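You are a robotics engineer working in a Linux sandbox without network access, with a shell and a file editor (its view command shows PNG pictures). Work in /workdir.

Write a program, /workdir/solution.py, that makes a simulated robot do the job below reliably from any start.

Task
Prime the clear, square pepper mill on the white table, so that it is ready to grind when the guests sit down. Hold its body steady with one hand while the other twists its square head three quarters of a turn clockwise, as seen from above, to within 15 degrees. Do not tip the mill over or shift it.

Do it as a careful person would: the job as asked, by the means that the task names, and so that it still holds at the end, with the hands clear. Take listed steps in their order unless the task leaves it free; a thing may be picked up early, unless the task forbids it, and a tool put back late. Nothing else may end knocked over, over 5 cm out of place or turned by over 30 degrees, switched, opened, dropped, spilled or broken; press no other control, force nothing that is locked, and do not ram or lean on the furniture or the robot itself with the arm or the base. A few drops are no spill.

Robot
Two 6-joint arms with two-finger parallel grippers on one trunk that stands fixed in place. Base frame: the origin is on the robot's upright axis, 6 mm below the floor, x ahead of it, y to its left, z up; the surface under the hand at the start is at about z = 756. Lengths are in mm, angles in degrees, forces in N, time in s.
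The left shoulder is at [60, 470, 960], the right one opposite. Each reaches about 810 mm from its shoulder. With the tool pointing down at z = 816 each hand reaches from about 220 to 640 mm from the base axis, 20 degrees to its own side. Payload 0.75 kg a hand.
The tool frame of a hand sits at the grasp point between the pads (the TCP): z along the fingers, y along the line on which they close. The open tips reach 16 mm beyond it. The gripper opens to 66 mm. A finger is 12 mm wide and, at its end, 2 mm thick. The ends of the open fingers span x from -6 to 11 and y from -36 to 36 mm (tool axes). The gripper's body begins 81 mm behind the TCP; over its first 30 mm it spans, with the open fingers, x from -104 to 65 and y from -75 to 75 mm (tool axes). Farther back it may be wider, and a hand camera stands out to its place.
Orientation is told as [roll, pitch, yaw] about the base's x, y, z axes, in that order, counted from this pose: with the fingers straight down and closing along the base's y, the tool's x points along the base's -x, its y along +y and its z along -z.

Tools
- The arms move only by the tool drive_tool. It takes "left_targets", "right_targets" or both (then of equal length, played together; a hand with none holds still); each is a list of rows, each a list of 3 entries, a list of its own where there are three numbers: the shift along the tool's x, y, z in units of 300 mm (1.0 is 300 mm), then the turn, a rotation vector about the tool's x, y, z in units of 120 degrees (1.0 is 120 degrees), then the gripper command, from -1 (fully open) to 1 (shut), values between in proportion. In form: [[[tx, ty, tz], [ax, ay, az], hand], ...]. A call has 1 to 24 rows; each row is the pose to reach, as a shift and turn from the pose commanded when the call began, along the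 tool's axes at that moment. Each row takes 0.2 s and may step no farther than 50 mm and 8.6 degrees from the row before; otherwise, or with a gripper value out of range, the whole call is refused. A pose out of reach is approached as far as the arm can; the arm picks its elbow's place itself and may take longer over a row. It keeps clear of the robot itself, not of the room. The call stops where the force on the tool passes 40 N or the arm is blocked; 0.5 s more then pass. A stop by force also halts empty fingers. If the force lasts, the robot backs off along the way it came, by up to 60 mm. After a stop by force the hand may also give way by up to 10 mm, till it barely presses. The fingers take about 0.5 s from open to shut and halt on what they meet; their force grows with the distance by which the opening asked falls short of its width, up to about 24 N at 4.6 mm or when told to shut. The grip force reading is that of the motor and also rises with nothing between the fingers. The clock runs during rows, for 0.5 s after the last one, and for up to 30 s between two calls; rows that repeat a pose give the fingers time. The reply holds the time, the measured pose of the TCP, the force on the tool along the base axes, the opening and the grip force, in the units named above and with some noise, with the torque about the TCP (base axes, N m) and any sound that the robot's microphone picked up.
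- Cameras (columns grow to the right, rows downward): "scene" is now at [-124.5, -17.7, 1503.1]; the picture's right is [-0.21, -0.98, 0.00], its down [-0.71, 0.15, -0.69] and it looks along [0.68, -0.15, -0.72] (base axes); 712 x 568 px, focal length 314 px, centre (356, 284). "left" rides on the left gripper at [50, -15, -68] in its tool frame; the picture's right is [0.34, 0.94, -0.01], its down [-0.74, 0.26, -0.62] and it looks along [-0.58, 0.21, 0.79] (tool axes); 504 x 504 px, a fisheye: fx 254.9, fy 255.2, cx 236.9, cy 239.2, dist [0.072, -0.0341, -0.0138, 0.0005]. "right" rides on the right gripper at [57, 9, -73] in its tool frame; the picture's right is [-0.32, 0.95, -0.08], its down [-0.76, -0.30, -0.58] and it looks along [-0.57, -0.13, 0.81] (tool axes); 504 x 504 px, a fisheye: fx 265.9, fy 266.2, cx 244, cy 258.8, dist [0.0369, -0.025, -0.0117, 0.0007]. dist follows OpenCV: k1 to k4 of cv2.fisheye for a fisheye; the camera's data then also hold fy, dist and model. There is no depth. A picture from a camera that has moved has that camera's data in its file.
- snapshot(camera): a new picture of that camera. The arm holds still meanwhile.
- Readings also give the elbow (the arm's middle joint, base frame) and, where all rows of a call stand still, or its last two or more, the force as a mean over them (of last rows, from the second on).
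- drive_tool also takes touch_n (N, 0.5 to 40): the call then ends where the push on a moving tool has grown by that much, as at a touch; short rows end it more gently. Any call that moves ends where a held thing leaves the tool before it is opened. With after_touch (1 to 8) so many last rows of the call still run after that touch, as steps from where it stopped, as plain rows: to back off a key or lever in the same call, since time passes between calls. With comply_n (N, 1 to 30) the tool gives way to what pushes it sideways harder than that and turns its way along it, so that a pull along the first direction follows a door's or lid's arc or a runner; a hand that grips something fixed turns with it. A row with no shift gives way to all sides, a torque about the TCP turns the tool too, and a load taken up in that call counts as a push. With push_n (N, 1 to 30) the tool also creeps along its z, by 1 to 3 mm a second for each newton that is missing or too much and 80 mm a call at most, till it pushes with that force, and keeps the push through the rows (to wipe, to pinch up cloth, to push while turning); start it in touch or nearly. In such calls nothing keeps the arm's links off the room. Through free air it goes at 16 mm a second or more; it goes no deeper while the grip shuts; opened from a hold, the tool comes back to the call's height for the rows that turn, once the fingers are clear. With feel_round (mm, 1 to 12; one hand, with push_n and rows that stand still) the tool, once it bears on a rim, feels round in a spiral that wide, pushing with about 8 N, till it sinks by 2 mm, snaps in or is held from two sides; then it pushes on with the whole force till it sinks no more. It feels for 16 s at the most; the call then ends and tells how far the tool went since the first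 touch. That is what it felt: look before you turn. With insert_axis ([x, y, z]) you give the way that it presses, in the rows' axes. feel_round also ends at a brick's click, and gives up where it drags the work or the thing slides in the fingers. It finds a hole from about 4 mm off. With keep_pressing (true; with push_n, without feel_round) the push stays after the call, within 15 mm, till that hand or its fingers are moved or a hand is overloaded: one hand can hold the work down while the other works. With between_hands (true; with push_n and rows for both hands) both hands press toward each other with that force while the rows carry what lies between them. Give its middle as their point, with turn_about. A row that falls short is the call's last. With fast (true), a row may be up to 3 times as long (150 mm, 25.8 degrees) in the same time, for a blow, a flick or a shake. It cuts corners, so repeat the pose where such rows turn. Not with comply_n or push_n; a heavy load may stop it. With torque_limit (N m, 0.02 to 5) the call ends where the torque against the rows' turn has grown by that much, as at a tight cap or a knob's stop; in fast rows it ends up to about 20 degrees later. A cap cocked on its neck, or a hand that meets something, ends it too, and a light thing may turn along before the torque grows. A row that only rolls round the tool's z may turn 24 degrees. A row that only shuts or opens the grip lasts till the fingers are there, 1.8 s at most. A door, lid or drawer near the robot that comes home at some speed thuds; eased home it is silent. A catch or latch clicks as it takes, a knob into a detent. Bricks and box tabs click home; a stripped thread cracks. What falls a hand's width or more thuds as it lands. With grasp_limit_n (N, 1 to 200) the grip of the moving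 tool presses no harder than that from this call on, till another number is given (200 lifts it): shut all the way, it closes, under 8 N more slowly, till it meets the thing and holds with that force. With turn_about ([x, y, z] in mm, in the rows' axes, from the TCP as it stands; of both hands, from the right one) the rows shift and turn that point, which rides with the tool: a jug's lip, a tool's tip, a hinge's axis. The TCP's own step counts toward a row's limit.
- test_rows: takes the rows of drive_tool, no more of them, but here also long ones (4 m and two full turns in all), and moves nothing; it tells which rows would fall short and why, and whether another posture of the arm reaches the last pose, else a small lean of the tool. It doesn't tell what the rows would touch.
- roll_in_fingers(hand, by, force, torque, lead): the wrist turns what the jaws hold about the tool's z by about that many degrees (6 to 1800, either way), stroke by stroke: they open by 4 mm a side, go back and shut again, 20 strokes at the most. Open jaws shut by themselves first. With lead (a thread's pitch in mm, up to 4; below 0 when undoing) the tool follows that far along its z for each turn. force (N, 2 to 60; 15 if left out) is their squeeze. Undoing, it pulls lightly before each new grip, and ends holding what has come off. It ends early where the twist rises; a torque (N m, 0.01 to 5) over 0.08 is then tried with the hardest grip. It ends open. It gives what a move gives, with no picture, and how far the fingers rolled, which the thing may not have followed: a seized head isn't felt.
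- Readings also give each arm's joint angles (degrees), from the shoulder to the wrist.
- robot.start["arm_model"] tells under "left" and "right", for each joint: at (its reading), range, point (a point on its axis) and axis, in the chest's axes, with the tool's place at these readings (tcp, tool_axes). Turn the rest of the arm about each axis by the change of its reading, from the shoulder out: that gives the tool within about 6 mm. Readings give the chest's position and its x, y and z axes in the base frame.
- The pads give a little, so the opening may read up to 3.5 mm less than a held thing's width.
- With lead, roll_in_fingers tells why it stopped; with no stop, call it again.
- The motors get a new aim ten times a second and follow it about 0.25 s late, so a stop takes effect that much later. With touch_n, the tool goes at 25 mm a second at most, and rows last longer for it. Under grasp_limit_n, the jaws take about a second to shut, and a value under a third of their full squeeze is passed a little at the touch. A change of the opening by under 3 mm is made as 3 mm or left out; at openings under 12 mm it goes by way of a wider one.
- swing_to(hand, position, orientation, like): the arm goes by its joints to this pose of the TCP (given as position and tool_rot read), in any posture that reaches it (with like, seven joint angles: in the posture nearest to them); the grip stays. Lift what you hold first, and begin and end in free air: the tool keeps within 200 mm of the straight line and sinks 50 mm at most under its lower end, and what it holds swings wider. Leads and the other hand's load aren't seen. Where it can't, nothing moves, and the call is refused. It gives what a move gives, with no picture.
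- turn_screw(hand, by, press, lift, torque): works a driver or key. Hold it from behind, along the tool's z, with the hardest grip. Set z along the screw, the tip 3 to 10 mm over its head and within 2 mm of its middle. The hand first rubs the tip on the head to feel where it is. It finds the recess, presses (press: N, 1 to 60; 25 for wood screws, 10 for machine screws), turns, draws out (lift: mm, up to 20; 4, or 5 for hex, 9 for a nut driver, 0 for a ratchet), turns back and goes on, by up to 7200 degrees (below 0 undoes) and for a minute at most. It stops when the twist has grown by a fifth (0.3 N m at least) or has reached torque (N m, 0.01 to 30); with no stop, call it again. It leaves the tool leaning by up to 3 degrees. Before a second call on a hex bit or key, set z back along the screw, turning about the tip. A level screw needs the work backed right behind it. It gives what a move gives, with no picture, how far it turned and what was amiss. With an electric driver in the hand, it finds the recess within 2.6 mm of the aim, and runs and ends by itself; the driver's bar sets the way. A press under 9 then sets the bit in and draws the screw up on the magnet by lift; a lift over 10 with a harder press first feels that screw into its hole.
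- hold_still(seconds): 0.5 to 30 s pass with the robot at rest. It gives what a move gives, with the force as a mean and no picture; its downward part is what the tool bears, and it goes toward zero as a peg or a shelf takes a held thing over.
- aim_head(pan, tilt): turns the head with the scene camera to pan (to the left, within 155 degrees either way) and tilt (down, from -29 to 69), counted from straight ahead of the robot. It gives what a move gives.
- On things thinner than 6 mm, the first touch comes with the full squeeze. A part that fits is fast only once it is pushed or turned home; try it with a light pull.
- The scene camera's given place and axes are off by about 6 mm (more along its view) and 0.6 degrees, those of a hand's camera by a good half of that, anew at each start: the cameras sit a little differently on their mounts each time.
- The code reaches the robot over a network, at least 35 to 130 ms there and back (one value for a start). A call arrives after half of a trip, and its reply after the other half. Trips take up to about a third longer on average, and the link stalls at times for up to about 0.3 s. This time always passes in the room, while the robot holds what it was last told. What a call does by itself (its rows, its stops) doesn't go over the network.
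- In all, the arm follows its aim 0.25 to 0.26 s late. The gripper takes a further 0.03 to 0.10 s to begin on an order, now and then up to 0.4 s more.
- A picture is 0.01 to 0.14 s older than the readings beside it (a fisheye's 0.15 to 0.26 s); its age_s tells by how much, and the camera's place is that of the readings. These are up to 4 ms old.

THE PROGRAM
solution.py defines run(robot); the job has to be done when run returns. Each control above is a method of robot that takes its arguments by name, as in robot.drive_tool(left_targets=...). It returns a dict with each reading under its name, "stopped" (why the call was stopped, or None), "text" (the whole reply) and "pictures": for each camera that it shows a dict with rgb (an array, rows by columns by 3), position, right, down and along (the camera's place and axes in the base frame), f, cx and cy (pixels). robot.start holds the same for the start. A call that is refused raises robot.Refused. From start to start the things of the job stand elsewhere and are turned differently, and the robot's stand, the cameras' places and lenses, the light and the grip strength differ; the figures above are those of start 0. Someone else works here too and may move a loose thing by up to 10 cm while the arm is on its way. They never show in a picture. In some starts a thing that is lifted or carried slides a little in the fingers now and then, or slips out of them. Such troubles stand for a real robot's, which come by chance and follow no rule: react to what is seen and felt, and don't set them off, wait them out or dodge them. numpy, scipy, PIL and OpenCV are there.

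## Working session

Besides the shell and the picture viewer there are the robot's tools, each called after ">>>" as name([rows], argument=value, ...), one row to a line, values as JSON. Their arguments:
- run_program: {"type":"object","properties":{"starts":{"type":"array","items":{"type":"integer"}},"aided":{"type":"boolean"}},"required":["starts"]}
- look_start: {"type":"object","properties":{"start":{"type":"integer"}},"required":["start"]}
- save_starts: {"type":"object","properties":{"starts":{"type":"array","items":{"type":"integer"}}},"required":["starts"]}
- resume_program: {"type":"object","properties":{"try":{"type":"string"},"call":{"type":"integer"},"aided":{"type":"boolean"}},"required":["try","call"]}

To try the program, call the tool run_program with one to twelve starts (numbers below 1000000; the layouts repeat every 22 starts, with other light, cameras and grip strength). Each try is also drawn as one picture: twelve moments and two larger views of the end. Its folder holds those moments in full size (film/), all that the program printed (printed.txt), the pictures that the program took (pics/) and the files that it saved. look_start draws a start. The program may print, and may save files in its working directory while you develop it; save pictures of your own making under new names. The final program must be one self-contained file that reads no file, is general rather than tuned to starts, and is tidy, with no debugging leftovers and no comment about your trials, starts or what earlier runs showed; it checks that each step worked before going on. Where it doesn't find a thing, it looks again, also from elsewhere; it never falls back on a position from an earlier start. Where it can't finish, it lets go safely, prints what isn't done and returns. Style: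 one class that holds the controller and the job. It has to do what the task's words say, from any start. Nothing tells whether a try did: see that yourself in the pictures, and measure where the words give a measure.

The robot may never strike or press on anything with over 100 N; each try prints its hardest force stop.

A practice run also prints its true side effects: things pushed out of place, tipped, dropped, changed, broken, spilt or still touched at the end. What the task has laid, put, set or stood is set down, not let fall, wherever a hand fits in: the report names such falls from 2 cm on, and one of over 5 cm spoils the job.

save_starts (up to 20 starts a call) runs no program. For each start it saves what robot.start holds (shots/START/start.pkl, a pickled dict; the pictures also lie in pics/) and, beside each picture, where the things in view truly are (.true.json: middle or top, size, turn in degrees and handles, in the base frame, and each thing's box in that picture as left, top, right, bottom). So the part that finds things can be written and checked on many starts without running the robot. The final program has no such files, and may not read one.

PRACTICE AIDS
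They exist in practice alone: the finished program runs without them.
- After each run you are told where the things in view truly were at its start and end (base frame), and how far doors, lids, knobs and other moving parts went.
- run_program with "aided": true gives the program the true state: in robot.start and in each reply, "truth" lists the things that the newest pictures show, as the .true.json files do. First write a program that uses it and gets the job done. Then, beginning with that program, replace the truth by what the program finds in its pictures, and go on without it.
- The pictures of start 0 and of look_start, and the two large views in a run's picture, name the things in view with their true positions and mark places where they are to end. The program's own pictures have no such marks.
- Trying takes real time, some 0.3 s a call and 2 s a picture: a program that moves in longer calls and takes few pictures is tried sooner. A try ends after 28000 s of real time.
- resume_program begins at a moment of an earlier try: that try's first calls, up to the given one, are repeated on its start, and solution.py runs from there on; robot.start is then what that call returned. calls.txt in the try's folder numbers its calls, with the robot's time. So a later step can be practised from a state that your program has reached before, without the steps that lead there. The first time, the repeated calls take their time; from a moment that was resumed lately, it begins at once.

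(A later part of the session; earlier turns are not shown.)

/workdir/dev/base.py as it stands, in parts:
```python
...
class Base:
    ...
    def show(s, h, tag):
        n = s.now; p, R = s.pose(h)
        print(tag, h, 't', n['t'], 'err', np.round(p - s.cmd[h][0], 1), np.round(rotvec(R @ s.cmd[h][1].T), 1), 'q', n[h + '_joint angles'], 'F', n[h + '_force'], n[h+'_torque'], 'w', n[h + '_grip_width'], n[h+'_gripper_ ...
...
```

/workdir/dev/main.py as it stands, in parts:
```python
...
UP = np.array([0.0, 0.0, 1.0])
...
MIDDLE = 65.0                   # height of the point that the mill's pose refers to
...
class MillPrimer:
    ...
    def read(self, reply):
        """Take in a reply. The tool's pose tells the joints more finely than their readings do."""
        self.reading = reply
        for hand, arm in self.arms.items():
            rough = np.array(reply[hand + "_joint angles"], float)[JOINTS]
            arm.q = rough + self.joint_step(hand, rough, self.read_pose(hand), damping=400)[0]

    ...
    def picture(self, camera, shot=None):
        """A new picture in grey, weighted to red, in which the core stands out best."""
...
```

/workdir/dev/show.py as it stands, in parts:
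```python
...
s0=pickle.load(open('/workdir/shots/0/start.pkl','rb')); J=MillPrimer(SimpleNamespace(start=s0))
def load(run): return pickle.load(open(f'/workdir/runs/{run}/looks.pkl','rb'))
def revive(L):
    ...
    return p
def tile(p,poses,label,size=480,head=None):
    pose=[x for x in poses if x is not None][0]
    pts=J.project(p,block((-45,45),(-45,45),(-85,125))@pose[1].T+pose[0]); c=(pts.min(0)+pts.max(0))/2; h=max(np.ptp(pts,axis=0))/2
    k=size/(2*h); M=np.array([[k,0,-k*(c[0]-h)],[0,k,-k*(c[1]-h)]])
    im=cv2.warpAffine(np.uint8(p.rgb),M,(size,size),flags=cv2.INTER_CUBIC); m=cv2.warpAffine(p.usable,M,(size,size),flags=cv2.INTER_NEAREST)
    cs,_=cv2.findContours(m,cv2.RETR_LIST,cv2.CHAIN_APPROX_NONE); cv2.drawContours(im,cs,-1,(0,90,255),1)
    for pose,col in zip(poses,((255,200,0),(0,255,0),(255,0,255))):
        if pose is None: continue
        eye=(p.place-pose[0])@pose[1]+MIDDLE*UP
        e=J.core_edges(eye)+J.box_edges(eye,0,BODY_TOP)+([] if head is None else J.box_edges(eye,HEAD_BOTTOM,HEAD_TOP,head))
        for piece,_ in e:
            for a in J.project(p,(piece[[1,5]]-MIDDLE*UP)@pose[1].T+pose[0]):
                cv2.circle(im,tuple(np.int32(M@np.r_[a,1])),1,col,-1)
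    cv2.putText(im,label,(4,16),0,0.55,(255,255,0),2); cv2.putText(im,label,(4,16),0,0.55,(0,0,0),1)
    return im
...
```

>>> run_program(starts=[1,3,5,7,8,11,13,15,16,17,19,21], aided=true)

```text
start 1: the program ran to its end; ended at 144 s after 87 calls; force stops 0; side effects: none; picture: runs/009_start1/film.png
truly, at the start (base frame, mm): pepper mill middle [426.0, 120.0, 815.0], turned -98.0 degrees; pepper mill head middle [426.0, 120.0, 895.0], turned to -0.0 degrees (shut 0.0, open 360.0); napkin middle [429.0, -309.0, 774.0], its own corners [[489.0, -392.0, 787.0], [388.0, -402.0, 778.0], [389.0, -398.0, 794.0], [470.0, -397.0, 793.0]], 18% lying open; square plate middle [426.0, -311.0, 766.0], turned 8.0 degrees
truly, at the end (base frame, mm): pepper mill middle [428.0, 118.0, 815.0], turned -98.0 degrees; pepper mill head middle [428.0, 118.0, 895.0], turned to 236.2 degrees (shut 0.0, open 360.0); napkin middle [429.0, -309.0, 774.0], its own corners [[489.0, -392.0, 787.0], [388.0, -402.0, 778.0], [389.0, -398.0, 794.0], [470.0, -397.0, 793.0]], 18% lying open; square plate middle [426.0, -311.0, 766.0], turned 8.0 degrees; paper place mat middle [465.0, -279.0, 754.0], its own corners [[241.0, -457.0, 755.0], [693.0, -424.0, 755.0], [682.0, -108.0, 756.0], [230.0, -141.0, 755.0]], 100% lying open
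truly, parts that move: pepper mill head turns from 0 (shut) to 360 (open) degrees: -0 at the start, -0 to 236.2 on the way, 236.2 at the end

start 3: the program ran to its end; ended at 162 s after 100 calls; force stops 0; side effects: none; picture: runs/009_start3/film.png
truly, at the start (base frame, mm): pepper mill middle [475.0, 9.0, 820.0], turned -65.0 degrees; pepper mill head middle [475.0, 9.0, 900.0], turned to 0.0 degrees (shut 0.0, open 360.0)
truly, at the end (base frame, mm): pepper mill middle [489.0, -4.0, 820.0], turned -65.0 degrees; pepper mill head middle [489.0, -4.0, 900.0], turned to 239.9 degrees (shut 0.0, open 360.0); napkin middle [570.0, -353.0, 778.0], its own corners [[633.0, -434.0, 791.0], [532.0, -447.0, 783.0], [533.0, -443.0, 798.0], [614.0, -440.0, 798.0]], 18% lying open; square plate middle [567.0, -356.0, 770.0], turned 10.0 degrees
truly, parts that move: pepper mill head turns from 0 (shut) to 360 (open) degrees: 0 at the start, 0 to 262.7 on the way, 239.9 at the end

start 5: the program ran to its end; ended at 143 s after 90 calls; force stops 0; side effects: none; picture: runs/009_start5/film.png
truly, at the start (base frame, mm): pepper mill middle [397.0, 151.0, 816.0], turned 25.0 degrees; pepper mill head middle [397.0, 151.0, 896.0], turned to 0.0 degrees (shut 0.0, open 360.0)
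truly, at the end (base frame, mm): pepper mill middle [420.0, 145.0, 816.0], turned 17.0 degrees; pepper mill head middle [420.0, 145.0, 896.0], turned to 136.6 degrees (shut 0.0, open 360.0); napkin middle [465.0, -280.0, 775.0], its own corners [[528.0, -360.0, 788.0], [428.0, -374.0, 780.0], [429.0, -370.0, 795.0], [510.0, -366.0, 794.0]], 18% lying open; square plate middle [463.0, -282.0, 767.0], turned 10.0 degrees; paper place mat middle [500.0, -249.0, 755.0], its own corners [[283.0, -434.0, 756.0], [734.0, -385.0, 756.0], [711.0, -70.0, 757.0], [261.0, -119.0, 756.0]], 100% lying open
truly, parts that move: pepper mill head turns from 0 (shut) to 360 (open) degrees: 0 at the start, 0 to 171.3 on the way, 136.6 at the end

start 7: the program ran to its end; ended at 163 s after 96 calls; force stops 0; side effects: none; picture: runs/009_start7/film.png
truly, at the start (base frame, mm): pepper mill middle [537.0, 9.0, 818.0], turned 109.0 degrees; pepper mill head middle [537.0, 9.0, 898.0], turned to -0.0 degrees (shut 0.0, open 360.0)
truly, at the end (base frame, mm): pepper mill middle [537.0, 8.0, 818.0], turned 109.0 degrees; pepper mill head middle [537.0, 8.0, 898.0], turned to 223.8 degrees (shut 0.0, open 360.0)
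truly, parts that move: pepper mill head turns from 0 (shut) to 360 (open) degrees: -0 at the start, -0 to 223.8 on the way, 223.8 at the end

start 8: the program ran to its end; ended at 146 s after 90 calls; force stops 0; side effects: none; picture: runs/009_start8/film.png
truly, at the start (base frame, mm): pepper mill middle [424.0, -131.0, 810.0], turned 82.0 degrees; pepper mill head middle [424.0, -131.0, 890.0], turned to -0.0 degrees (shut 0.0, open 360.0); napkin middle [419.0, -399.0, 769.0], its own corners [[468.0, -489.0, 782.0], [367.0, -485.0, 774.0], [369.0, -482.0, 789.0], [449.0, -491.0, 788.0]], 18% lying open; square plate middle [416.0, -401.0, 761.0], turned 0.0 degrees; paper place mat middle [459.0, -374.0, 749.0], its own corners [[214.0, -520.0, 750.0], [667.0, -547.0, 750.0], [697.0, -233.0, 751.0], [244.0, -206.0, 750.0]], 100% lying open
truly, at the end (base frame, mm): pepper mill middle [424.0, -132.0, 810.0], turned 82.0 degrees; pepper mill head middle [424.0, -132.0, 890.0], turned to 234.7 degrees (shut 0.0, open 360.0); napkin middle [419.0, -399.0, 769.0], its own corners [[468.0, -489.0, 782.0], [367.0, -485.0, 774.0], [369.0, -482.0, 789.0], [449.0, -491.0, 788.0]], 18% lying open; square plate middle [416.0, -401.0, 761.0], turned 0.0 degrees; paper place mat middle [459.0, -374.0, 749.0], its own corners [[214.0, -520.0, 750.0], [667.0, -547.0, 750.0], [697.0, -233.0, 751.0], [244.0, -206.0, 750.0]], 100% lying open
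truly, parts that move: pepper mill head turns from 0 (shut) to 360 (open) degrees: -0 at the start, -0.3 to 234.7 on the way, 234.7 at the end

start 11: the program ran to its end; ended at 148 s after 86 calls; force stops 0; side effects: none; picture: runs/009_start11/film.png
truly, at the start (base frame, mm): pepper mill middle [418.0, 5.0, 805.0], turned 169.0 degrees; pepper mill head middle [418.0, 5.0, 885.0], turned to -0.0 degrees (shut 0.0, open 360.0)
truly, at the end (base frame, mm): pepper mill middle [419.0, 4.0, 805.0], turned 170.0 degrees; pepper mill head middle [419.0, 4.0, 885.0], turned to 236.9 degrees (shut 0.0, open 360.0); napkin middle [549.0, -403.0, 763.0], its own corners [[611.0, -485.0, 776.0], [511.0, -497.0, 768.0], [512.0, -493.0, 783.0], [592.0, -490.0, 783.0]], 18% lying open; square plate middle [546.0, -406.0, 755.0], turned 9.0 degrees
truly, parts that move: pepper mill head turns from 0 (shut) to 360 (open) degrees: -0 at the start, -0 to 236.9 on the way, 236.9 at the end

start 13: the program ran to its end; ended at 156 s after 110 calls; force stops 0; side effects: none; picture: runs/009_start13/film.png
truly, at the start (base frame, mm): pepper mill middle [351.0, -11.0, 804.0], turned -93.0 degrees; pepper mill head middle [351.0, -11.0, 884.0], turned to 0.0 degrees (shut 0.0, open 360.0); napkin middle [436.0, -296.0, 763.0], its own corners [[497.0, -378.0, 776.0], [397.0, -389.0, 768.0], [398.0, -385.0, 783.0], [478.0, -384.0, 782.0]], 18% lying open; square plate middle [434.0, -298.0, 755.0], turned 8.0 degrees; paper place mat middle [472.0, -266.0, 743.0], its own corners [[250.0, -446.0, 744.0], [702.0, -409.0, 744.0], [687.0, -93.0, 745.0], [236.0, -130.0, 744.0]], 100% lying open
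truly, at the end (base frame, mm): pepper mill middle [355.0, -12.0, 804.0], turned -93.0 degrees; pepper mill head middle [355.0, -12.0, 884.0], turned to 0.0 degrees (shut 0.0, open 360.0); napkin middle [436.0, -296.0, 763.0], its own corners [[497.0, -378.0, 776.0], [397.0, -389.0, 768.0], [398.0, -385.0, 783.0], [478.0, -384.0, 782.0]], 18% lying open; square plate middle [434.0, -298.0, 755.0], turned 8.0 degrees; paper place mat middle [472.0, -266.0, 743.0], its own corners [[250.0, -446.0, 744.0], [702.0, -409.0, 744.0], [687.0, -93.0, 745.0], [236.0, -130.0, 744.0]], 100% lying open
truly, parts that move: pepper mill head turns from 0 (shut) to 360 (open) degrees: 0 at the start, 0 to 0 on the way, 0 at the end

start 15: the program ran to its end; ended at 167 s after 94 calls; force stops 0; side effects: none; picture: runs/009_start15/film.png
truly, at the start (base frame, mm): pepper mill middle [457.0, 25.0, 809.0], turned 4.0 degrees; pepper mill head middle [457.0, 25.0, 889.0], turned to 0.0 degrees (shut 0.0, open 360.0)
truly, at the end (base frame, mm): pepper mill middle [458.0, 24.0, 809.0], turned 4.0 degrees; pepper mill head middle [458.0, 24.0, 889.0], turned to 283.6 degrees (shut 0.0, open 360.0); napkin middle [589.0, -271.0, 768.0], its own corners [[642.0, -358.0, 781.0], [541.0, -360.0, 773.0], [542.0, -356.0, 788.0], [623.0, -362.0, 787.0]], 18% lying open
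truly, parts that move: pepper mill head turns from 0 (shut) to 360 (open) degrees: 0 at the start, 0 to 283.6 on the way, 283.6 at the end

start 16: the program ran to its end; ended at 103 s after 65 calls; force stops 0; side effects: none; picture: runs/009_start16/film.png
truly, at the start (base frame, mm): pepper mill middle [348.0, 7.0, 817.0], turned -170.0 degrees; pepper mill head middle [348.0, 7.0, 897.0], turned to 0.0 degrees (shut 0.0, open 360.0)
truly, at the end (base frame, mm): pepper mill middle [349.0, 7.0, 817.0], turned -170.0 degrees; pepper mill head middle [349.0, 7.0, 897.0], turned to 0.0 degrees (shut 0.0, open 360.0); napkin middle [471.0, -382.0, 776.0], its own corners [[530.0, -465.0, 788.0], [429.0, -474.0, 780.0], [430.0, -470.0, 795.0], [511.0, -470.0, 795.0]], 18% lying open; square plate middle [468.0, -384.0, 768.0], turned 7.0 degrees; paper place mat middle [507.0, -353.0, 756.0], its own corners [[281.0, -527.0, 756.0], [734.0, -501.0, 757.0], [727.0, -184.0, 757.0], [274.0, -211.0, 756.0]], 100% lying open
truly, parts that move: pepper mill head turns from 0 (shut) to 360 (open) degrees: 0 at the start, 0 to 0 on the way, 0 at the end

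start 17: the program ran to its end; ended at 170 s after 104 calls; force stops 0; side effects: none; picture: runs/009_start17/film.png
truly, at the start (base frame, mm): pepper mill middle [573.0, 33.0, 819.0], turned 18.0 degrees; pepper mill head middle [573.0, 33.0, 898.0], turned to 0.0 degrees (shut 0.0, open 360.0); napkin middle [491.0, -202.0, 777.0], its own corners [[536.0, -294.0, 790.0], [435.0, -286.0, 782.0], [437.0, -282.0, 797.0], [516.0, -296.0, 797.0]], 18% lying open; square plate middle [488.0, -204.0, 769.0], turned -3.0 degrees
truly, at the end (base frame, mm): pepper mill middle [576.0, 36.0, 819.0], turned 19.0 degrees; pepper mill head middle [576.0, 36.0, 898.0], turned to 279.8 degrees (shut 0.0, open 360.0); napkin middle [491.0, -202.0, 777.0], its own corners [[536.0, -294.0, 790.0], [435.0, -286.0, 782.0], [437.0, -282.0, 797.0], [516.0, -296.0, 797.0]], 18% lying open; square plate middle [488.0, -204.0, 769.0], turned -3.0 degrees; paper place mat middle [532.0, -179.0, 758.0], its own corners [[281.0, -314.0, 758.0], [731.0, -363.0, 758.0], [776.0, -50.0, 759.0], [326.0, -1.0, 758.0]], 100% lying open
truly, parts that move: pepper mill head turns from 0 (shut) to 360 (open) degrees: 0 at the start, -0.3 to 282.7 on the way, 279.8 at the end

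start 19: the program ran to its end; ended at 167 s after 99 calls; force stops 0; side effects: none; picture: runs/009_start19/film.png
truly, at the start (base frame, mm): pepper mill middle [334.0, -74.0, 802.0], turned 84.0 degrees; pepper mill head middle [334.0, -74.0, 882.0], turned to 0.0 degrees (shut 0.0, open 360.0); napkin middle [455.0, -332.0, 761.0], its own corners [[516.0, -414.0, 774.0], [415.0, -425.0, 766.0], [416.0, -421.0, 781.0], [497.0, -420.0, 780.0]], 18% lying open; square plate middle [452.0, -334.0, 753.0], turned 8.0 degrees; paper place mat middle [491.0, -302.0, 741.0], its own corners [[269.0, -481.0, 742.0], [720.0, -445.0, 742.0], [706.0, -129.0, 743.0], [255.0, -166.0, 742.0]], 100% lying open
truly, at the end (base frame, mm): pepper mill middle [335.0, -75.0, 802.0], turned 86.0 degrees; pepper mill head middle [335.0, -75.0, 882.0], turned to 269.4 degrees (shut 0.0, open 360.0); napkin middle [455.0, -332.0, 761.0], its own corners [[516.0, -414.0, 774.0], [415.0, -425.0, 766.0], [416.0, -421.0, 781.0], [497.0, -420.0, 780.0]], 18% lying open; square plate middle [452.0, -334.0, 753.0], turned 8.0 degrees; paper place mat middle [491.0, -302.0, 741.0], its own corners [[269.0, -481.0, 742.0], [720.0, -445.0, 742.0], [706.0, -129.0, 743.0], [255.0, -166.0, 742.0]], 100% lying open
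truly, parts that move: pepper mill head turns from 0 (shut) to 360 (open) degrees: 0 at the start, -0.2 to 269.4 on the way, 269.4 at the end

start 21: the program ran to its end; ended at 164 s after 97 calls; force stops 0; side effects: none; picture: runs/009_start21/film.png
truly, at the start (base frame, mm): pepper mill middle [502.0, 1.0, 820.0], turned -167.0 degrees; pepper mill head middle [502.0, 1.0, 900.0], turned to -0.0 degrees (shut 0.0, open 360.0); napkin middle [480.0, -263.0, 779.0], its own corners [[535.0, -350.0, 791.0], [434.0, -353.0, 783.0], [435.0, -349.0, 799.0], [516.0, -354.0, 798.0]], 18% lying open; square plate middle [478.0, -265.0, 771.0], turned 4.0 degrees
truly, at the end (base frame, mm): pepper mill middle [505.0, 2.0, 820.0], turned -167.0 degrees; pepper mill head middle [505.0, 2.0, 900.0], turned to 282.8 degrees (shut 0.0, open 360.0); napkin middle [480.0, -263.0, 779.0], its own corners [[535.0, -350.0, 791.0], [434.0, -353.0, 783.0], [435.0, -349.0, 799.0], [516.0, -354.0, 798.0]], 18% lying open; square plate middle [478.0, -265.0, 771.0], turned 4.0 degrees; paper place mat middle [519.0, -236.0, 759.0], its own corners [[284.0, -398.0, 760.0], [737.0, -396.0, 760.0], [747.0, -80.0, 761.0], [294.0, -82.0, 760.0]], 100% lying open
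truly, parts that move: pepper mill head turns from 0 (shut) to 360 (open) degrees: -0 at the start, -0 to 282.8 on the way, 282.8 at the end
```

```bash
cd /workdir; cat > dev/sum.sh <<'E'
#!/bin/bash
for d in $(ls -d /workdir/runs/$1_start* | sort -V); do echo "== $(basename $d)"; grep -E "TURN|PLAN|YAW|STOP|LOST|over|Error|Failed|Setback|done" $d/printed.txt | sed 's/stopped in row.*measured one//' | cut -c1-190; grep -E '^ look' $d/printed.txt | grep -v LOST | python3 -c "
import sys,re
print('  looks',' '.join('%s%.0f/%s'%(l.split()[1],sum(float(x)**2 for x in re.search(r'\[(.*?)\]',l).group(1).split()[:3])**.5,re.search(r'surprise (\d+)',l).group(1)) for l in sys.stdin))"; done
E
chmod +x dev/sum.sh; dev/sum.sh 009
```

```text
== 009_start1
TURN 235
YAW body 82.5 off 0.0 margin 35.3 | free body 82.5 off 2.5 gain 0.6 | reckoned 0.0 MILL [426, 120, 815] yaw -98.0 tilt 0 head -0.0
PLAN cost 2.29 hold right hd 83 dip 8/82/5 ease 46 q [ 49  60  68 -53 -44  36] | twist dip 15 span 90 end -97 (0) ease 172 bend -47 gap 28
YAW body 82.5 off 0.3 margin 57.4 | free body 82.5 off 0.3 gain 0.0 | reckoned 235.3 MILL [428, 118, 815] yaw -98.0 tilt 0 head 236.2
  looks l15/1 r17/1 l5/1 l4/1 r2/0 r2/0 r6/1 l2/1 l2/0 r9/5 r5/4 l5/2 l4/5 l4/3 l2/2 r4/1 l1/1 r3/2 l1/1 l4/0 r3/1 l3/1 l4/1 r3/0 r3/6 r2/2 l3/1
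== 009_start3
TURN 292
YAW body 25.0 off 0.0 margin 13.6 | free body 25.0 off -2.5 gain 0.0 | reckoned 0.0 MILL [475, 9, 820] yaw -65.0 tilt 0 head 0.0
PLAN cost 3.76 hold left hd -65 dip 8/82/5 ease 108 q [ 40  50  94 -34 -52  17] | twist dip 15 span 80 end 25 (0) ease 38 bend -29 gap 29
Starting over: the right hand's grip is 1 mm wide.
YAW body 27.5 off 0.0 margin 9.5 | free body 25.0 off 32.5 gain 8.6 | reckoned 270.0 MILL [489, -4, 820] yaw -65.0 tilt 0 head 239.9
  looks l26/2 r25/3 l4/1 l5/2 r5/1 r12/4 r1/0 l1/1 r1/1 l19/20 l2/1 r16/6 r2/3 r6/8 r4/6 l1/0 r1/1 l1/0 r1/0 l27/2 r25/3 l4/1 l5/2 r2/1 r11/4 r5/1 l2/2
== 009_start5
TURN 258
YAW body 25.0 off 0.0 margin 39.4 | free body 25.0 off 0.0 gain 0.0 | reckoned 0.0 MILL [397, 151, 816] yaw 25.0 tilt 0 head 0.0
PLAN cost 4.75 hold left hd -65 dip 8/82/5 ease 164 q [ 30  38 131 -42 -76   7] | twist dip 15 span 80 end 25 (0) ease 19 bend -19 gap 29
STOP  slack 28.853864059125954
Starting over: the right hand's grip is 0 mm wide.
YAW body 17.5 off 42.4 margin 57.0 | free body 17.5 off 42.4 gain 0.0 | reckoned 179.9 MILL [420, 145, 816] yaw 17.0 tilt 0 head 136.6
  looks l17/1 r24/2 l12/3 l3/1 r5/1 r7/3 r4/1 l2/1 r2/2 l6/3 l4/2 r11/3 r2/4 r4/4 r2/1 l3/1 r1/1 l4/2 r1/1 l21/1 r26/2 l11/3 l3/0 r5/1 r6/3 r3/0 l1/0
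== 009_start7
TURN 235
YAW body 20.0 off 0.0 margin 7.4 | free body 20.0 off 0.0 gain 0.0 | reckoned 0.0 MILL [537, 9, 818] yaw 109.0 tilt 0 head -0.0
PLAN cost 4.88 hold left hd -70 dip 8/82/11 ease 77 q [ 32  55  81 -50 -51  34] | twist dip 15 span 80 end 15 (85) ease 24 bend -23 gap 29
YAW body 22.5 off 5.0 margin 19.2 | free body 20.0 off 10.0 gain 1.7 | reckoned 235.0 MILL [537, 8, 818] yaw 109.0 tilt 0 head 223.8
  looks l24/2 r31/3 l3/1 l5/1 r4/3 r3/1 r4/3 l1/1 r1/0 l9/3 l1/0 r11/3 r1/1 r4/3 r2/2 l0/0 r1/0 l0/0 r1/1 l2/0 r4/1 l2/2 l1/0 r4/0 r4/1 r2/0 l1/0
== 009_start8
TURN 235
YAW body 82.5 off 0.0 margin 31.9 | free body 82.5 off -2.5 gain 0.4 | reckoned 0.0 MILL [424, -131, 810] yaw 82.0 tilt 0 head -0.0
PLAN cost 3.92 hold left hd -98 dip 30/66/11 ease 13 q [ 48  66  44  65  46 -88] | twist dip 24 span 90 end 27 (35) ease 111 bend -35 gap 24
YAW body 82.5 off 0.3 margin 36.8 | free body 82.5 off 0.3 gain 0.0 | reckoned 235.3 MILL [424, -132, 810] yaw 82.0 tilt 0 head 234.7
  looks l33/2 r20/1 l7/4 l6/3 r2/0 r3/1 r3/1 l2/4 r2/1 l5/6 l3/3 r5/1 r2/1 r2/1 r6/7 l1/1 r4/2 l2/1 r4/1 l6/1 r3/4 l4/7 l3/3 r2/0 r2/1 r2/2 l2/1
== 009_start11
TURN 235
YAW body 80.0 off 0.0 margin 37.3 | free body 80.0 off 0.0 gain 0.0 | reckoned 0.0 MILL [418, 5, 805] yaw 169.0 tilt 0 head -0.0
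PLAN cost 2.22 hold right hd 80 dip 8/82/5 ease 107 q [ 42  50  97 -52 -59  23] | twist dip 15 span 90 end -100 (0) ease 117 bend -40 gap 28
YAW body 80.0 off -2.5 margin 45.1 | free body 80.0 off -2.5 gain 0.0 | reckoned 235.0 MILL [419, 4, 805] yaw 170.0 tilt 0 head 236.9
  looks l27/2 r23/5 l9/2 l8/3 r8/2 r9/2 r6/2 l1/0 l1/0 r4/1 r3/1 l3/1 l4/5 l4/4 l2/1 r2/0 l1/1 r3/1 l2/1 l4/0 r3/1 l3/1 l4/1 r2/1 r1/1 r1/0 l3/0
== 009_start13
TURN 282
YAW body 85.0 off 0.0 margin 37.0 | free body 85.0 off 2.5 gain 0.4 | reckoned 0.0 MILL [351, -11, 804] yaw -93.0 tilt 0 head 0.0
PLAN cost 2.04 hold left hd -95 dip 22/66/5 ease 141 q [ 44  45  99 -72 -51  36] | twist dip 8 span 90 end 35 (40) ease 89 bend -55 gap 33
 look r #17 LOST 0.27 0.24
Starting over: the right camera doesn't show the mill.
YAW body 87.5 off 0.0 margin 29.7 | free body 0.0 off -2.5 gain 0.5 | reckoned 0.0 MILL [351, -11, 804] yaw -93.0 tilt 0 head 0.0
PLAN cost 2.06 hold left hd -92 dip 22/66/5 ease 146 q [ 43  44 102 -66 -50  25] | twist dip 8 span 90 end 33 (35) ease 98 bend -55 gap 32
Starting over: the right hand doesn't get to its place.
YAW body 87.5 off 0.0 margin 32.6 | free body 87.5 off 0.0 gain 0.0 | reckoned 0.0 MILL [355, -12, 804] yaw -93.0 tilt 0 head 0.0
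  looks l29/3 r17/1 l7/2 l6/4 r5/0 r4/1 r4/2 l2/2 r1/1 l6/2 l8/13 r7/2 r3/5 r2/2 r3/4 l5/3 l42/8 r17/1 l16/10 l27/42 r4/0 r3/1 r4/2 l11/36 r3/6 l13/33 l7/37 r7/6 r3/1 r3/1 r2/0 l5/23 r2/0 l6/25 r5/2 l30/3 r33/3 l7/3 l5/2 r12/50 r15/12 r18/27 l1/1
== 009_start15
TURN 282
YAW body 2.5 off 0.0 margin 34.1 | free body 2.5 off 0.0 gain 0.0 | reckoned 0.0 MILL [457, 25, 809] yaw 4.0 tilt 0 head 0.0
PLAN cost 2.38 hold right hd 93 dip 8/82/5 ease 60 q [ 35  58  75 -70 -62  43] | twist dip 15 span 90 end -87 (0) ease 101 bend -38 gap 28
YAW body 2.5 off -0.5 margin 47.0 | free body 2.5 off -0.5 gain 0.0 | reckoned 282.0 MILL [458, 24, 809] yaw 4.0 tilt 0 head 283.6
  looks l26/2 r13/1 l3/0 l5/2 r3/0 r6/1 r4/1 l1/0 l1/0 r3/1 r0/1 l5/1 l5/4 l4/6 l2/1 r2/2 l2/1 r4/3 l2/1 l3/0 r2/0 l3/1 l2/1 r1/0 r2/0 r3/3 l1/0
== 009_start16
TURN 292
YAW body 10.0 off 0.0 margin 37.9 | free body 10.0 off 0.0 gain 0.0 | reckoned 0.0 MILL [348, 7, 817] yaw -170.0 tilt 0 head 0.0
PLAN cost 2.02 hold right hd 100 dip 22/66/5 ease 144 q [ 40  44  97 -75 -53  37] | twist dip 8 span 90 end -120 (50) ease 101 bend -49 gap 33
Starting over: the left hand doesn't get to its place.
YAW body 10.0 off 0.0 margin 39.3 | free body 10.0 off 0.0 gain 0.0 | reckoned 0.0 MILL [349, 7, 817] yaw -170.0 tilt 0 head 0.0
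  looks l51/5 r15/1 l14/9 l5/2 r1/0 r8/2 r4/1 l1/0 l1/0 r7/1 r2/1 l9/6 l3/2 l7/8 l3/2 r2/1 l1/1 r3/2 l1/0 l43/3 r17/1 l9/6 l6/2 r1/0 r8/2 r3/0 l3/5
== 009_start17
TURN 292
YAW body 20.0 off 0.0 margin 5.7 | free body 20.0 off 0.0 gain 0.0 | reckoned 0.0 MILL [573, 33, 819] yaw 18.0 tilt 0 head 0.0
PLAN cost 8.04 hold left hd -70 dip 8/82/11 ease 64 q [ 27  57  74 -54 -51  37] | twist dip 15 span 80 end 5 (75) ease 15 bend -18 gap 16
YAW body 20.0 off 4.4 margin 12.8 | free body 20.0 off 9.4 gain 3.9 | reckoned 291.9 MILL [576, 36, 819] yaw 19.0 tilt 0 head 279.8
  looks l24/2 r16/2 l4/1 l4/2 r1/0 r4/2 r4/0 l3/3 r4/6 l7/3 l2/2 r20/11 r4/9 r2/2 r4/10 l2/0 r2/2 l2/1 r1/1 l6/1 r2/1 l6/7 l3/1 r1/0 r2/2 r2/4 l3/1
== 009_start19
TURN 270
YAW body 87.5 off 0.0 margin 27.6 | free body 87.5 off 0.0 gain 0.0 | reckoned 0.0 MILL [334, -74, 802] yaw 84.0 tilt 0 head 0.0
PLAN cost 2.00 hold left hd -92 dip 22/66/5 ease 127 q [ 50  47  93 -60 -45  36] | twist dip 15 span 90 end 33 (35) ease 139 bend -51 gap 32
 look r #19 LOST 0.33 0.23
YAW body 87.5 off 0.1 margin 38.4 | free body 87.5 off 0.1 gain 0.0 | reckoned 270.1 MILL [335, -75, 802] yaw 86.0 tilt 0 head 269.4
  looks l25/2 r25/2 l4/0 l2/0 r2/1 r6/1 r2/1 l2/1 r1/1 l7/2 l4/6 r4/1 r2/2 r5/4 r2/1 l3/1 r1/0 l4/3 l2/0 r1/1 l1/0 l2/1 r1/0 r2/4 r1/0 l0/0
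== 009_start21
TURN 282
YAW body 12.5 off 0.0 margin 39.3 | free body 12.5 off 0.0 gain 0.0 | reckoned 0.0 MILL [502, 1, 820] yaw -167.0 tilt 0 head -0.0
PLAN cost 2.93 hold left hd -78 dip 8/82/5 ease 77 q [ 34  55  80 -57 -52  34] | twist dip 15 span 90 end 12 (0) ease 37 bend -30 gap 28
YAW body 12.5 off -0.6 margin 45.0 | free body 15.0 off -3.1 gain 0.4 | reckoned 281.9 MILL [505, 2, 820] yaw -167.0 tilt 0 head 282.8
  looks l29/2 r15/1 l8/2 l5/1 r3/0 r6/1 r3/1 l1/0 r2/1 l7/3 l1/1 r8/2 r3/4 r1/1 r4/4 l1/0 r1/0 l2/1 r1/0 l3/0 r2/0 l3/0 l3/0 r3/1 r2/0 r2/2 l3/1
```

```bash
cd /workdir && for i in 13 16; do grep -B8 "get to its place" runs/009_start$i/printed.txt | cut -c1-170; done; for i in 7 3; do echo; grep -E "^ grip r" runs/009_start$i/printed.txt | sed 's/err.*\.\.\.\.\.\.//'; done; grep -n "short\|clear" runs/009_start16/calls.txt | head -5 | cut -c1-400; sed -n 40,46p runs/009_start16/calls.txt | cut -c1-300
```

```text
 look r #37 miss [  5.3  -0.6  -0.4  -0.0   0.7  -0.0] surprise 2 core 0.47 0.39
 move r t104.5 err [-210.2  63.1  -9.9   0.0   1.3 -108.7] dq [ 73.4 -15.2  35.5 191.1  14.2 -87.0] -+---+ w 49.8 66.0 F 16 MILL [355, -12, 804] yaw -93.0 tilt 0 head 0.0
 move r t106.0 err [-30.0  37.2   2.3   2.0   0.6 -36.9] dq [  3.6  23.8 -52.1  28.2 -32.7 -22.5] -+--+- w 49.8 66.0 F 24 MILL [355, -12, 804] yaw -93.0 tilt 0 head 0.0
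 move r t108.0 err [-98.4  78.0 -13.8  -0.1   1.3 -102.1] dq [ 55.4  23.2 -48.4 167.0 -30.3 -78.4] -+---+ w 49.8 66.0 F 24 MILL [355, -12, 804] yaw -93.0 tilt 0 head 0.0
 move r t112.4 err [-95.1   8.4 -17.0   0.1   2.7 -61.3] dq [ 49.2  -0.3   5.9 124.9  -4.7 -47.9] -+---+ w 49.8 66.0 F 16 MILL [355, -12, 804] yaw -93.0 tilt 0 head 0.0
 move r t114.4 err [-120.1  78.0  -5.0   2.9   4.8 -109.1] dq [ 54.3  28.5 -62.3 168.7 -40.7 -82.3] -+---+ w 49.8 66.0 F 25 MILL [355, -12, 804] yaw -93.0 tilt 0 head 0.0
 move r t118.0 err [-117.4  30.9 -20.8   1.0   5.7 -71.0] dq [ 54.8   4.5  -6.2 141.8  -8.6 -54.8] -+---+ w 49.8 66.0 F 17 MILL [355, -12, 804] yaw -93.0 tilt 0 head 0.0
 move r t121.0 err [-113.9  80.9 -21.7   4.0   6.6 -102.8] dq [ 54.4  26.3 -54.3 166.6 -33.3 -76.5] -+---+ w 49.8 66.0 F 26 MILL [355, -12, 804] yaw -93.0 tilt 0 head 0.0
Starting over: the right hand doesn't get to its place.
 look l #19 miss [  0.3   0.8  -0.2   0.7   0.4  -0.1] surprise 0 core 0.46 0.44
 move l t 52.4 err [ 15.9  19.9   4.8  -1.1   0.8 -13.6] dq [-10.7  -5.6  10.8 -27.0   4.2  12.7] +--+-- w 66.0 49.6 F 13 MILL [349, 7, 817] yaw -170.0 tilt 0 head 0.0
 move l t 54.0 err [ 15.1   7.2  -0.6   0.1  -0.2 -13.7] dq [-12.3  -0.9   2.6 -29.7   1.3  11.4] -+--+- w 66.0 49.6 F 14 MILL [349, 7, 817] yaw -170.0 tilt 0 head 0.0
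 move l t 56.3 err [ 20.2  -3.6  -2.0   0.1  -0.1 -13.9] dq [ -6.6   5.8 -12.8 -23.1  -4.9  12.3] -+---+ w 66.0 49.6 F 15 MILL [349, 7, 817] yaw -170.0 tilt 0 head 0.0
 move l t 58.1 err [  9.8   0.1  -2.8  -0.3   0.0 -14.3] dq [ -6.3   5.1 -10.4 -22.8  -6.0  11.4] +-+++- w 66.0 49.6 F 18 MILL [349, 7, 817] yaw -170.0 tilt 0 head 0.0
 move l t 60.0 err [  9.0  -0.1  -1.5  -0.2  -0.3 -14.5] dq [ -6.2   4.8 -10.4 -23.0  -5.9  11.4] +-+++- w 66.0 49.6 F 17 MILL [349, 7, 817] yaw -170.0 tilt 0 head 0.0
 move l t 61.8 err [  6.5  -0.7  -1.8   0.1  -0.2 -14.2] dq [ -5.8   4.5  -9.8 -22.4  -5.4  11.0] +-+++- w 66.0 49.6 F 18 MILL [349, 7, 817] yaw -170.0 tilt 0 head 0.0
 move l t 63.6 err [  6.1  -0.1  -1.2   0.0  -0.2 -14.1] dq [ -5.9   4.3  -9.6 -22.2  -5.4  10.9] +-+++- w 66.0 49.6 F 17 MILL [349, 7, 817] yaw -170.0 tilt 0 head 0.0
Starting over: the left hand doesn't get to its place.

 grip r t 59.1  w 49.5 49.5 F 10 MILL [536, 8, 818] yaw 109.0 tilt 0 head -0.0
 grip r t 61.8  w 49.5 66.0 F  2 MILL [536, 8, 818] yaw 109.0 tilt 0 head 4.6
 grip r t 74.8  w 49.5 51.6 F  6 MILL [536, 8, 818] yaw 109.0 tilt 0 head 5.2
 grip r t 84.2  w 49.5 66.0 F  8 MILL [535, 7, 818] yaw 109.0 tilt 0 head 86.0
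 grip r t 98.2  w 49.5 52.5 F 25 MILL [536, 8, 818] yaw 109.0 tilt 1 head 93.5
 grip r t107.8  w 49.5 66.0 F 14 MILL [536, 8, 818] yaw 109.0 tilt 0 head 173.9
 grip r t120.7  w 49.5 52.5 F  9 MILL [537, 9, 818] yaw 109.0 tilt 1 head 183.9
 grip r t126.7  w 49.5 66.0 F  2 MILL [537, 9, 818] yaw 109.0 tilt 1 head 223.8

 grip r t 54.4  w 49.6 51.3 F 22 MILL [475, 9, 820] yaw -65.0 tilt 0 head 1.9
 grip r t 63.9  w 49.6 66.0 F  5 MILL [475, 9, 820] yaw -65.0 tilt 0 head 83.1
 grip r t 76.4  w 49.6 51.3 F  2 MILL [475, 10, 820] yaw -65.0 tilt 0 head 92.4
 grip r t 85.6  w 49.6 66.0 F  6 MILL [476, 10, 820] yaw -65.0 tilt 0 head 173.0
 grip r t 98.1  w 49.6 51.3 F  2 MILL [476, 10, 820] yaw -65.0 tilt 0 head 181.6
 grip r t107.2  w 49.6 66.0 F  5 MILL [477, 11, 820] yaw -65.0 tilt 0 head 262.7
 grip r t123.4  w 50.0 1.4 F 18 MILL [488, 16, 825] yaw -63.0 tilt 15 head 240.0
 grip r t124.7  w 49.6 66.0 F 19 MILL [482, 11, 824] yaw -65.0 tilt 15 head 239.9
40 58.1 s drive_tool
41 60.0 s drive_tool
42 61.8 s drive_tool
43 63.6 s drive_tool
44 67.9 s drive_tool
45 69.3 s drive_tool
46 74.4 s drive_tool
```

```bash
cd /workdir && python3 - <<'E'
s=open('dev/show.py').read()
i=s.index('def load'); j=s.index('def tile')
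s=s[:i]+'''def load(run): return pickle.load(open(f'/workdir/runs/{run}/looks.pkl','rb'))['looks']
def revive(L):
    p=J.picture(L['hand'],L['shot']); p.rgb=L['shot']['rgb']; p.usable=L.get('usable',p.usable); return p
'''+s[j:]
s=s.replace("(piece[[1,5]]-MIDDLE*UP)","piece[[1,5]]")
open('dev/show.py','w').write(s)
E
grep -E "^ look" runs/009_start13/printed.txt | awk '{print $2,$3,$(NF-3),$(NF-1),$NF}' | tr '\n' '|'; python3 dev/show.py 009_start13:11,17,19,21,22,26,43,44,45
```

```text
l #1 3 0.56 0.55|r #2 1 0.56 0.57|l #3 2 0.56 0.54|l #4 4 0.59 0.58|r #5 0 0.58 0.57|r #6 1 0.56 0.52|r #7 2 0.59 0.60|l #8 2 0.59 0.59|r #9 1 0.60 0.60|l #10 2 0.55 0.52|l #11 13 0.56 0.55|r #12 2 0.50 0.44|r #13 5 0.52 0.42|r #14 2 0.51 0.43|r #15 4 0.32 0.26|l #16 3 0.55 0.54|r #17 #17 0.27 0.24|l #19 8 0.55 0.57|r #20 1 0.56 0.55|l #21 10 0.52 0.48|l #22 42 0.58 0.59|r #23 0 0.57 0.56|r #24 1 0.56 0.52|r #25 2 0.60 0.60|l #26 36 0.59 0.59|r #27 6 0.60 0.60|l #28 33 0.52 0.51|l #29 37 0.54 0.55|r #30 6 0.50 0.39|r #31 1 0.53 0.44|r #32 1 0.54 0.45|r #33 0 0.54 0.45|l #34 23 0.55 0.55|r #35 0 0.53 0.45|l #36 25 0.56 0.51|r #37 2 0.47 0.39|l #39 3 0.57 0.57|r #40 3 0.52 0.48|l #41 3 0.53 0.51|l #42 2 0.59 0.59|r #43 50 0.55 0.56|r #44 12 0.57 0.55|r #45 27 0.58 0.60|l #46 1 0.59 0.59|
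```

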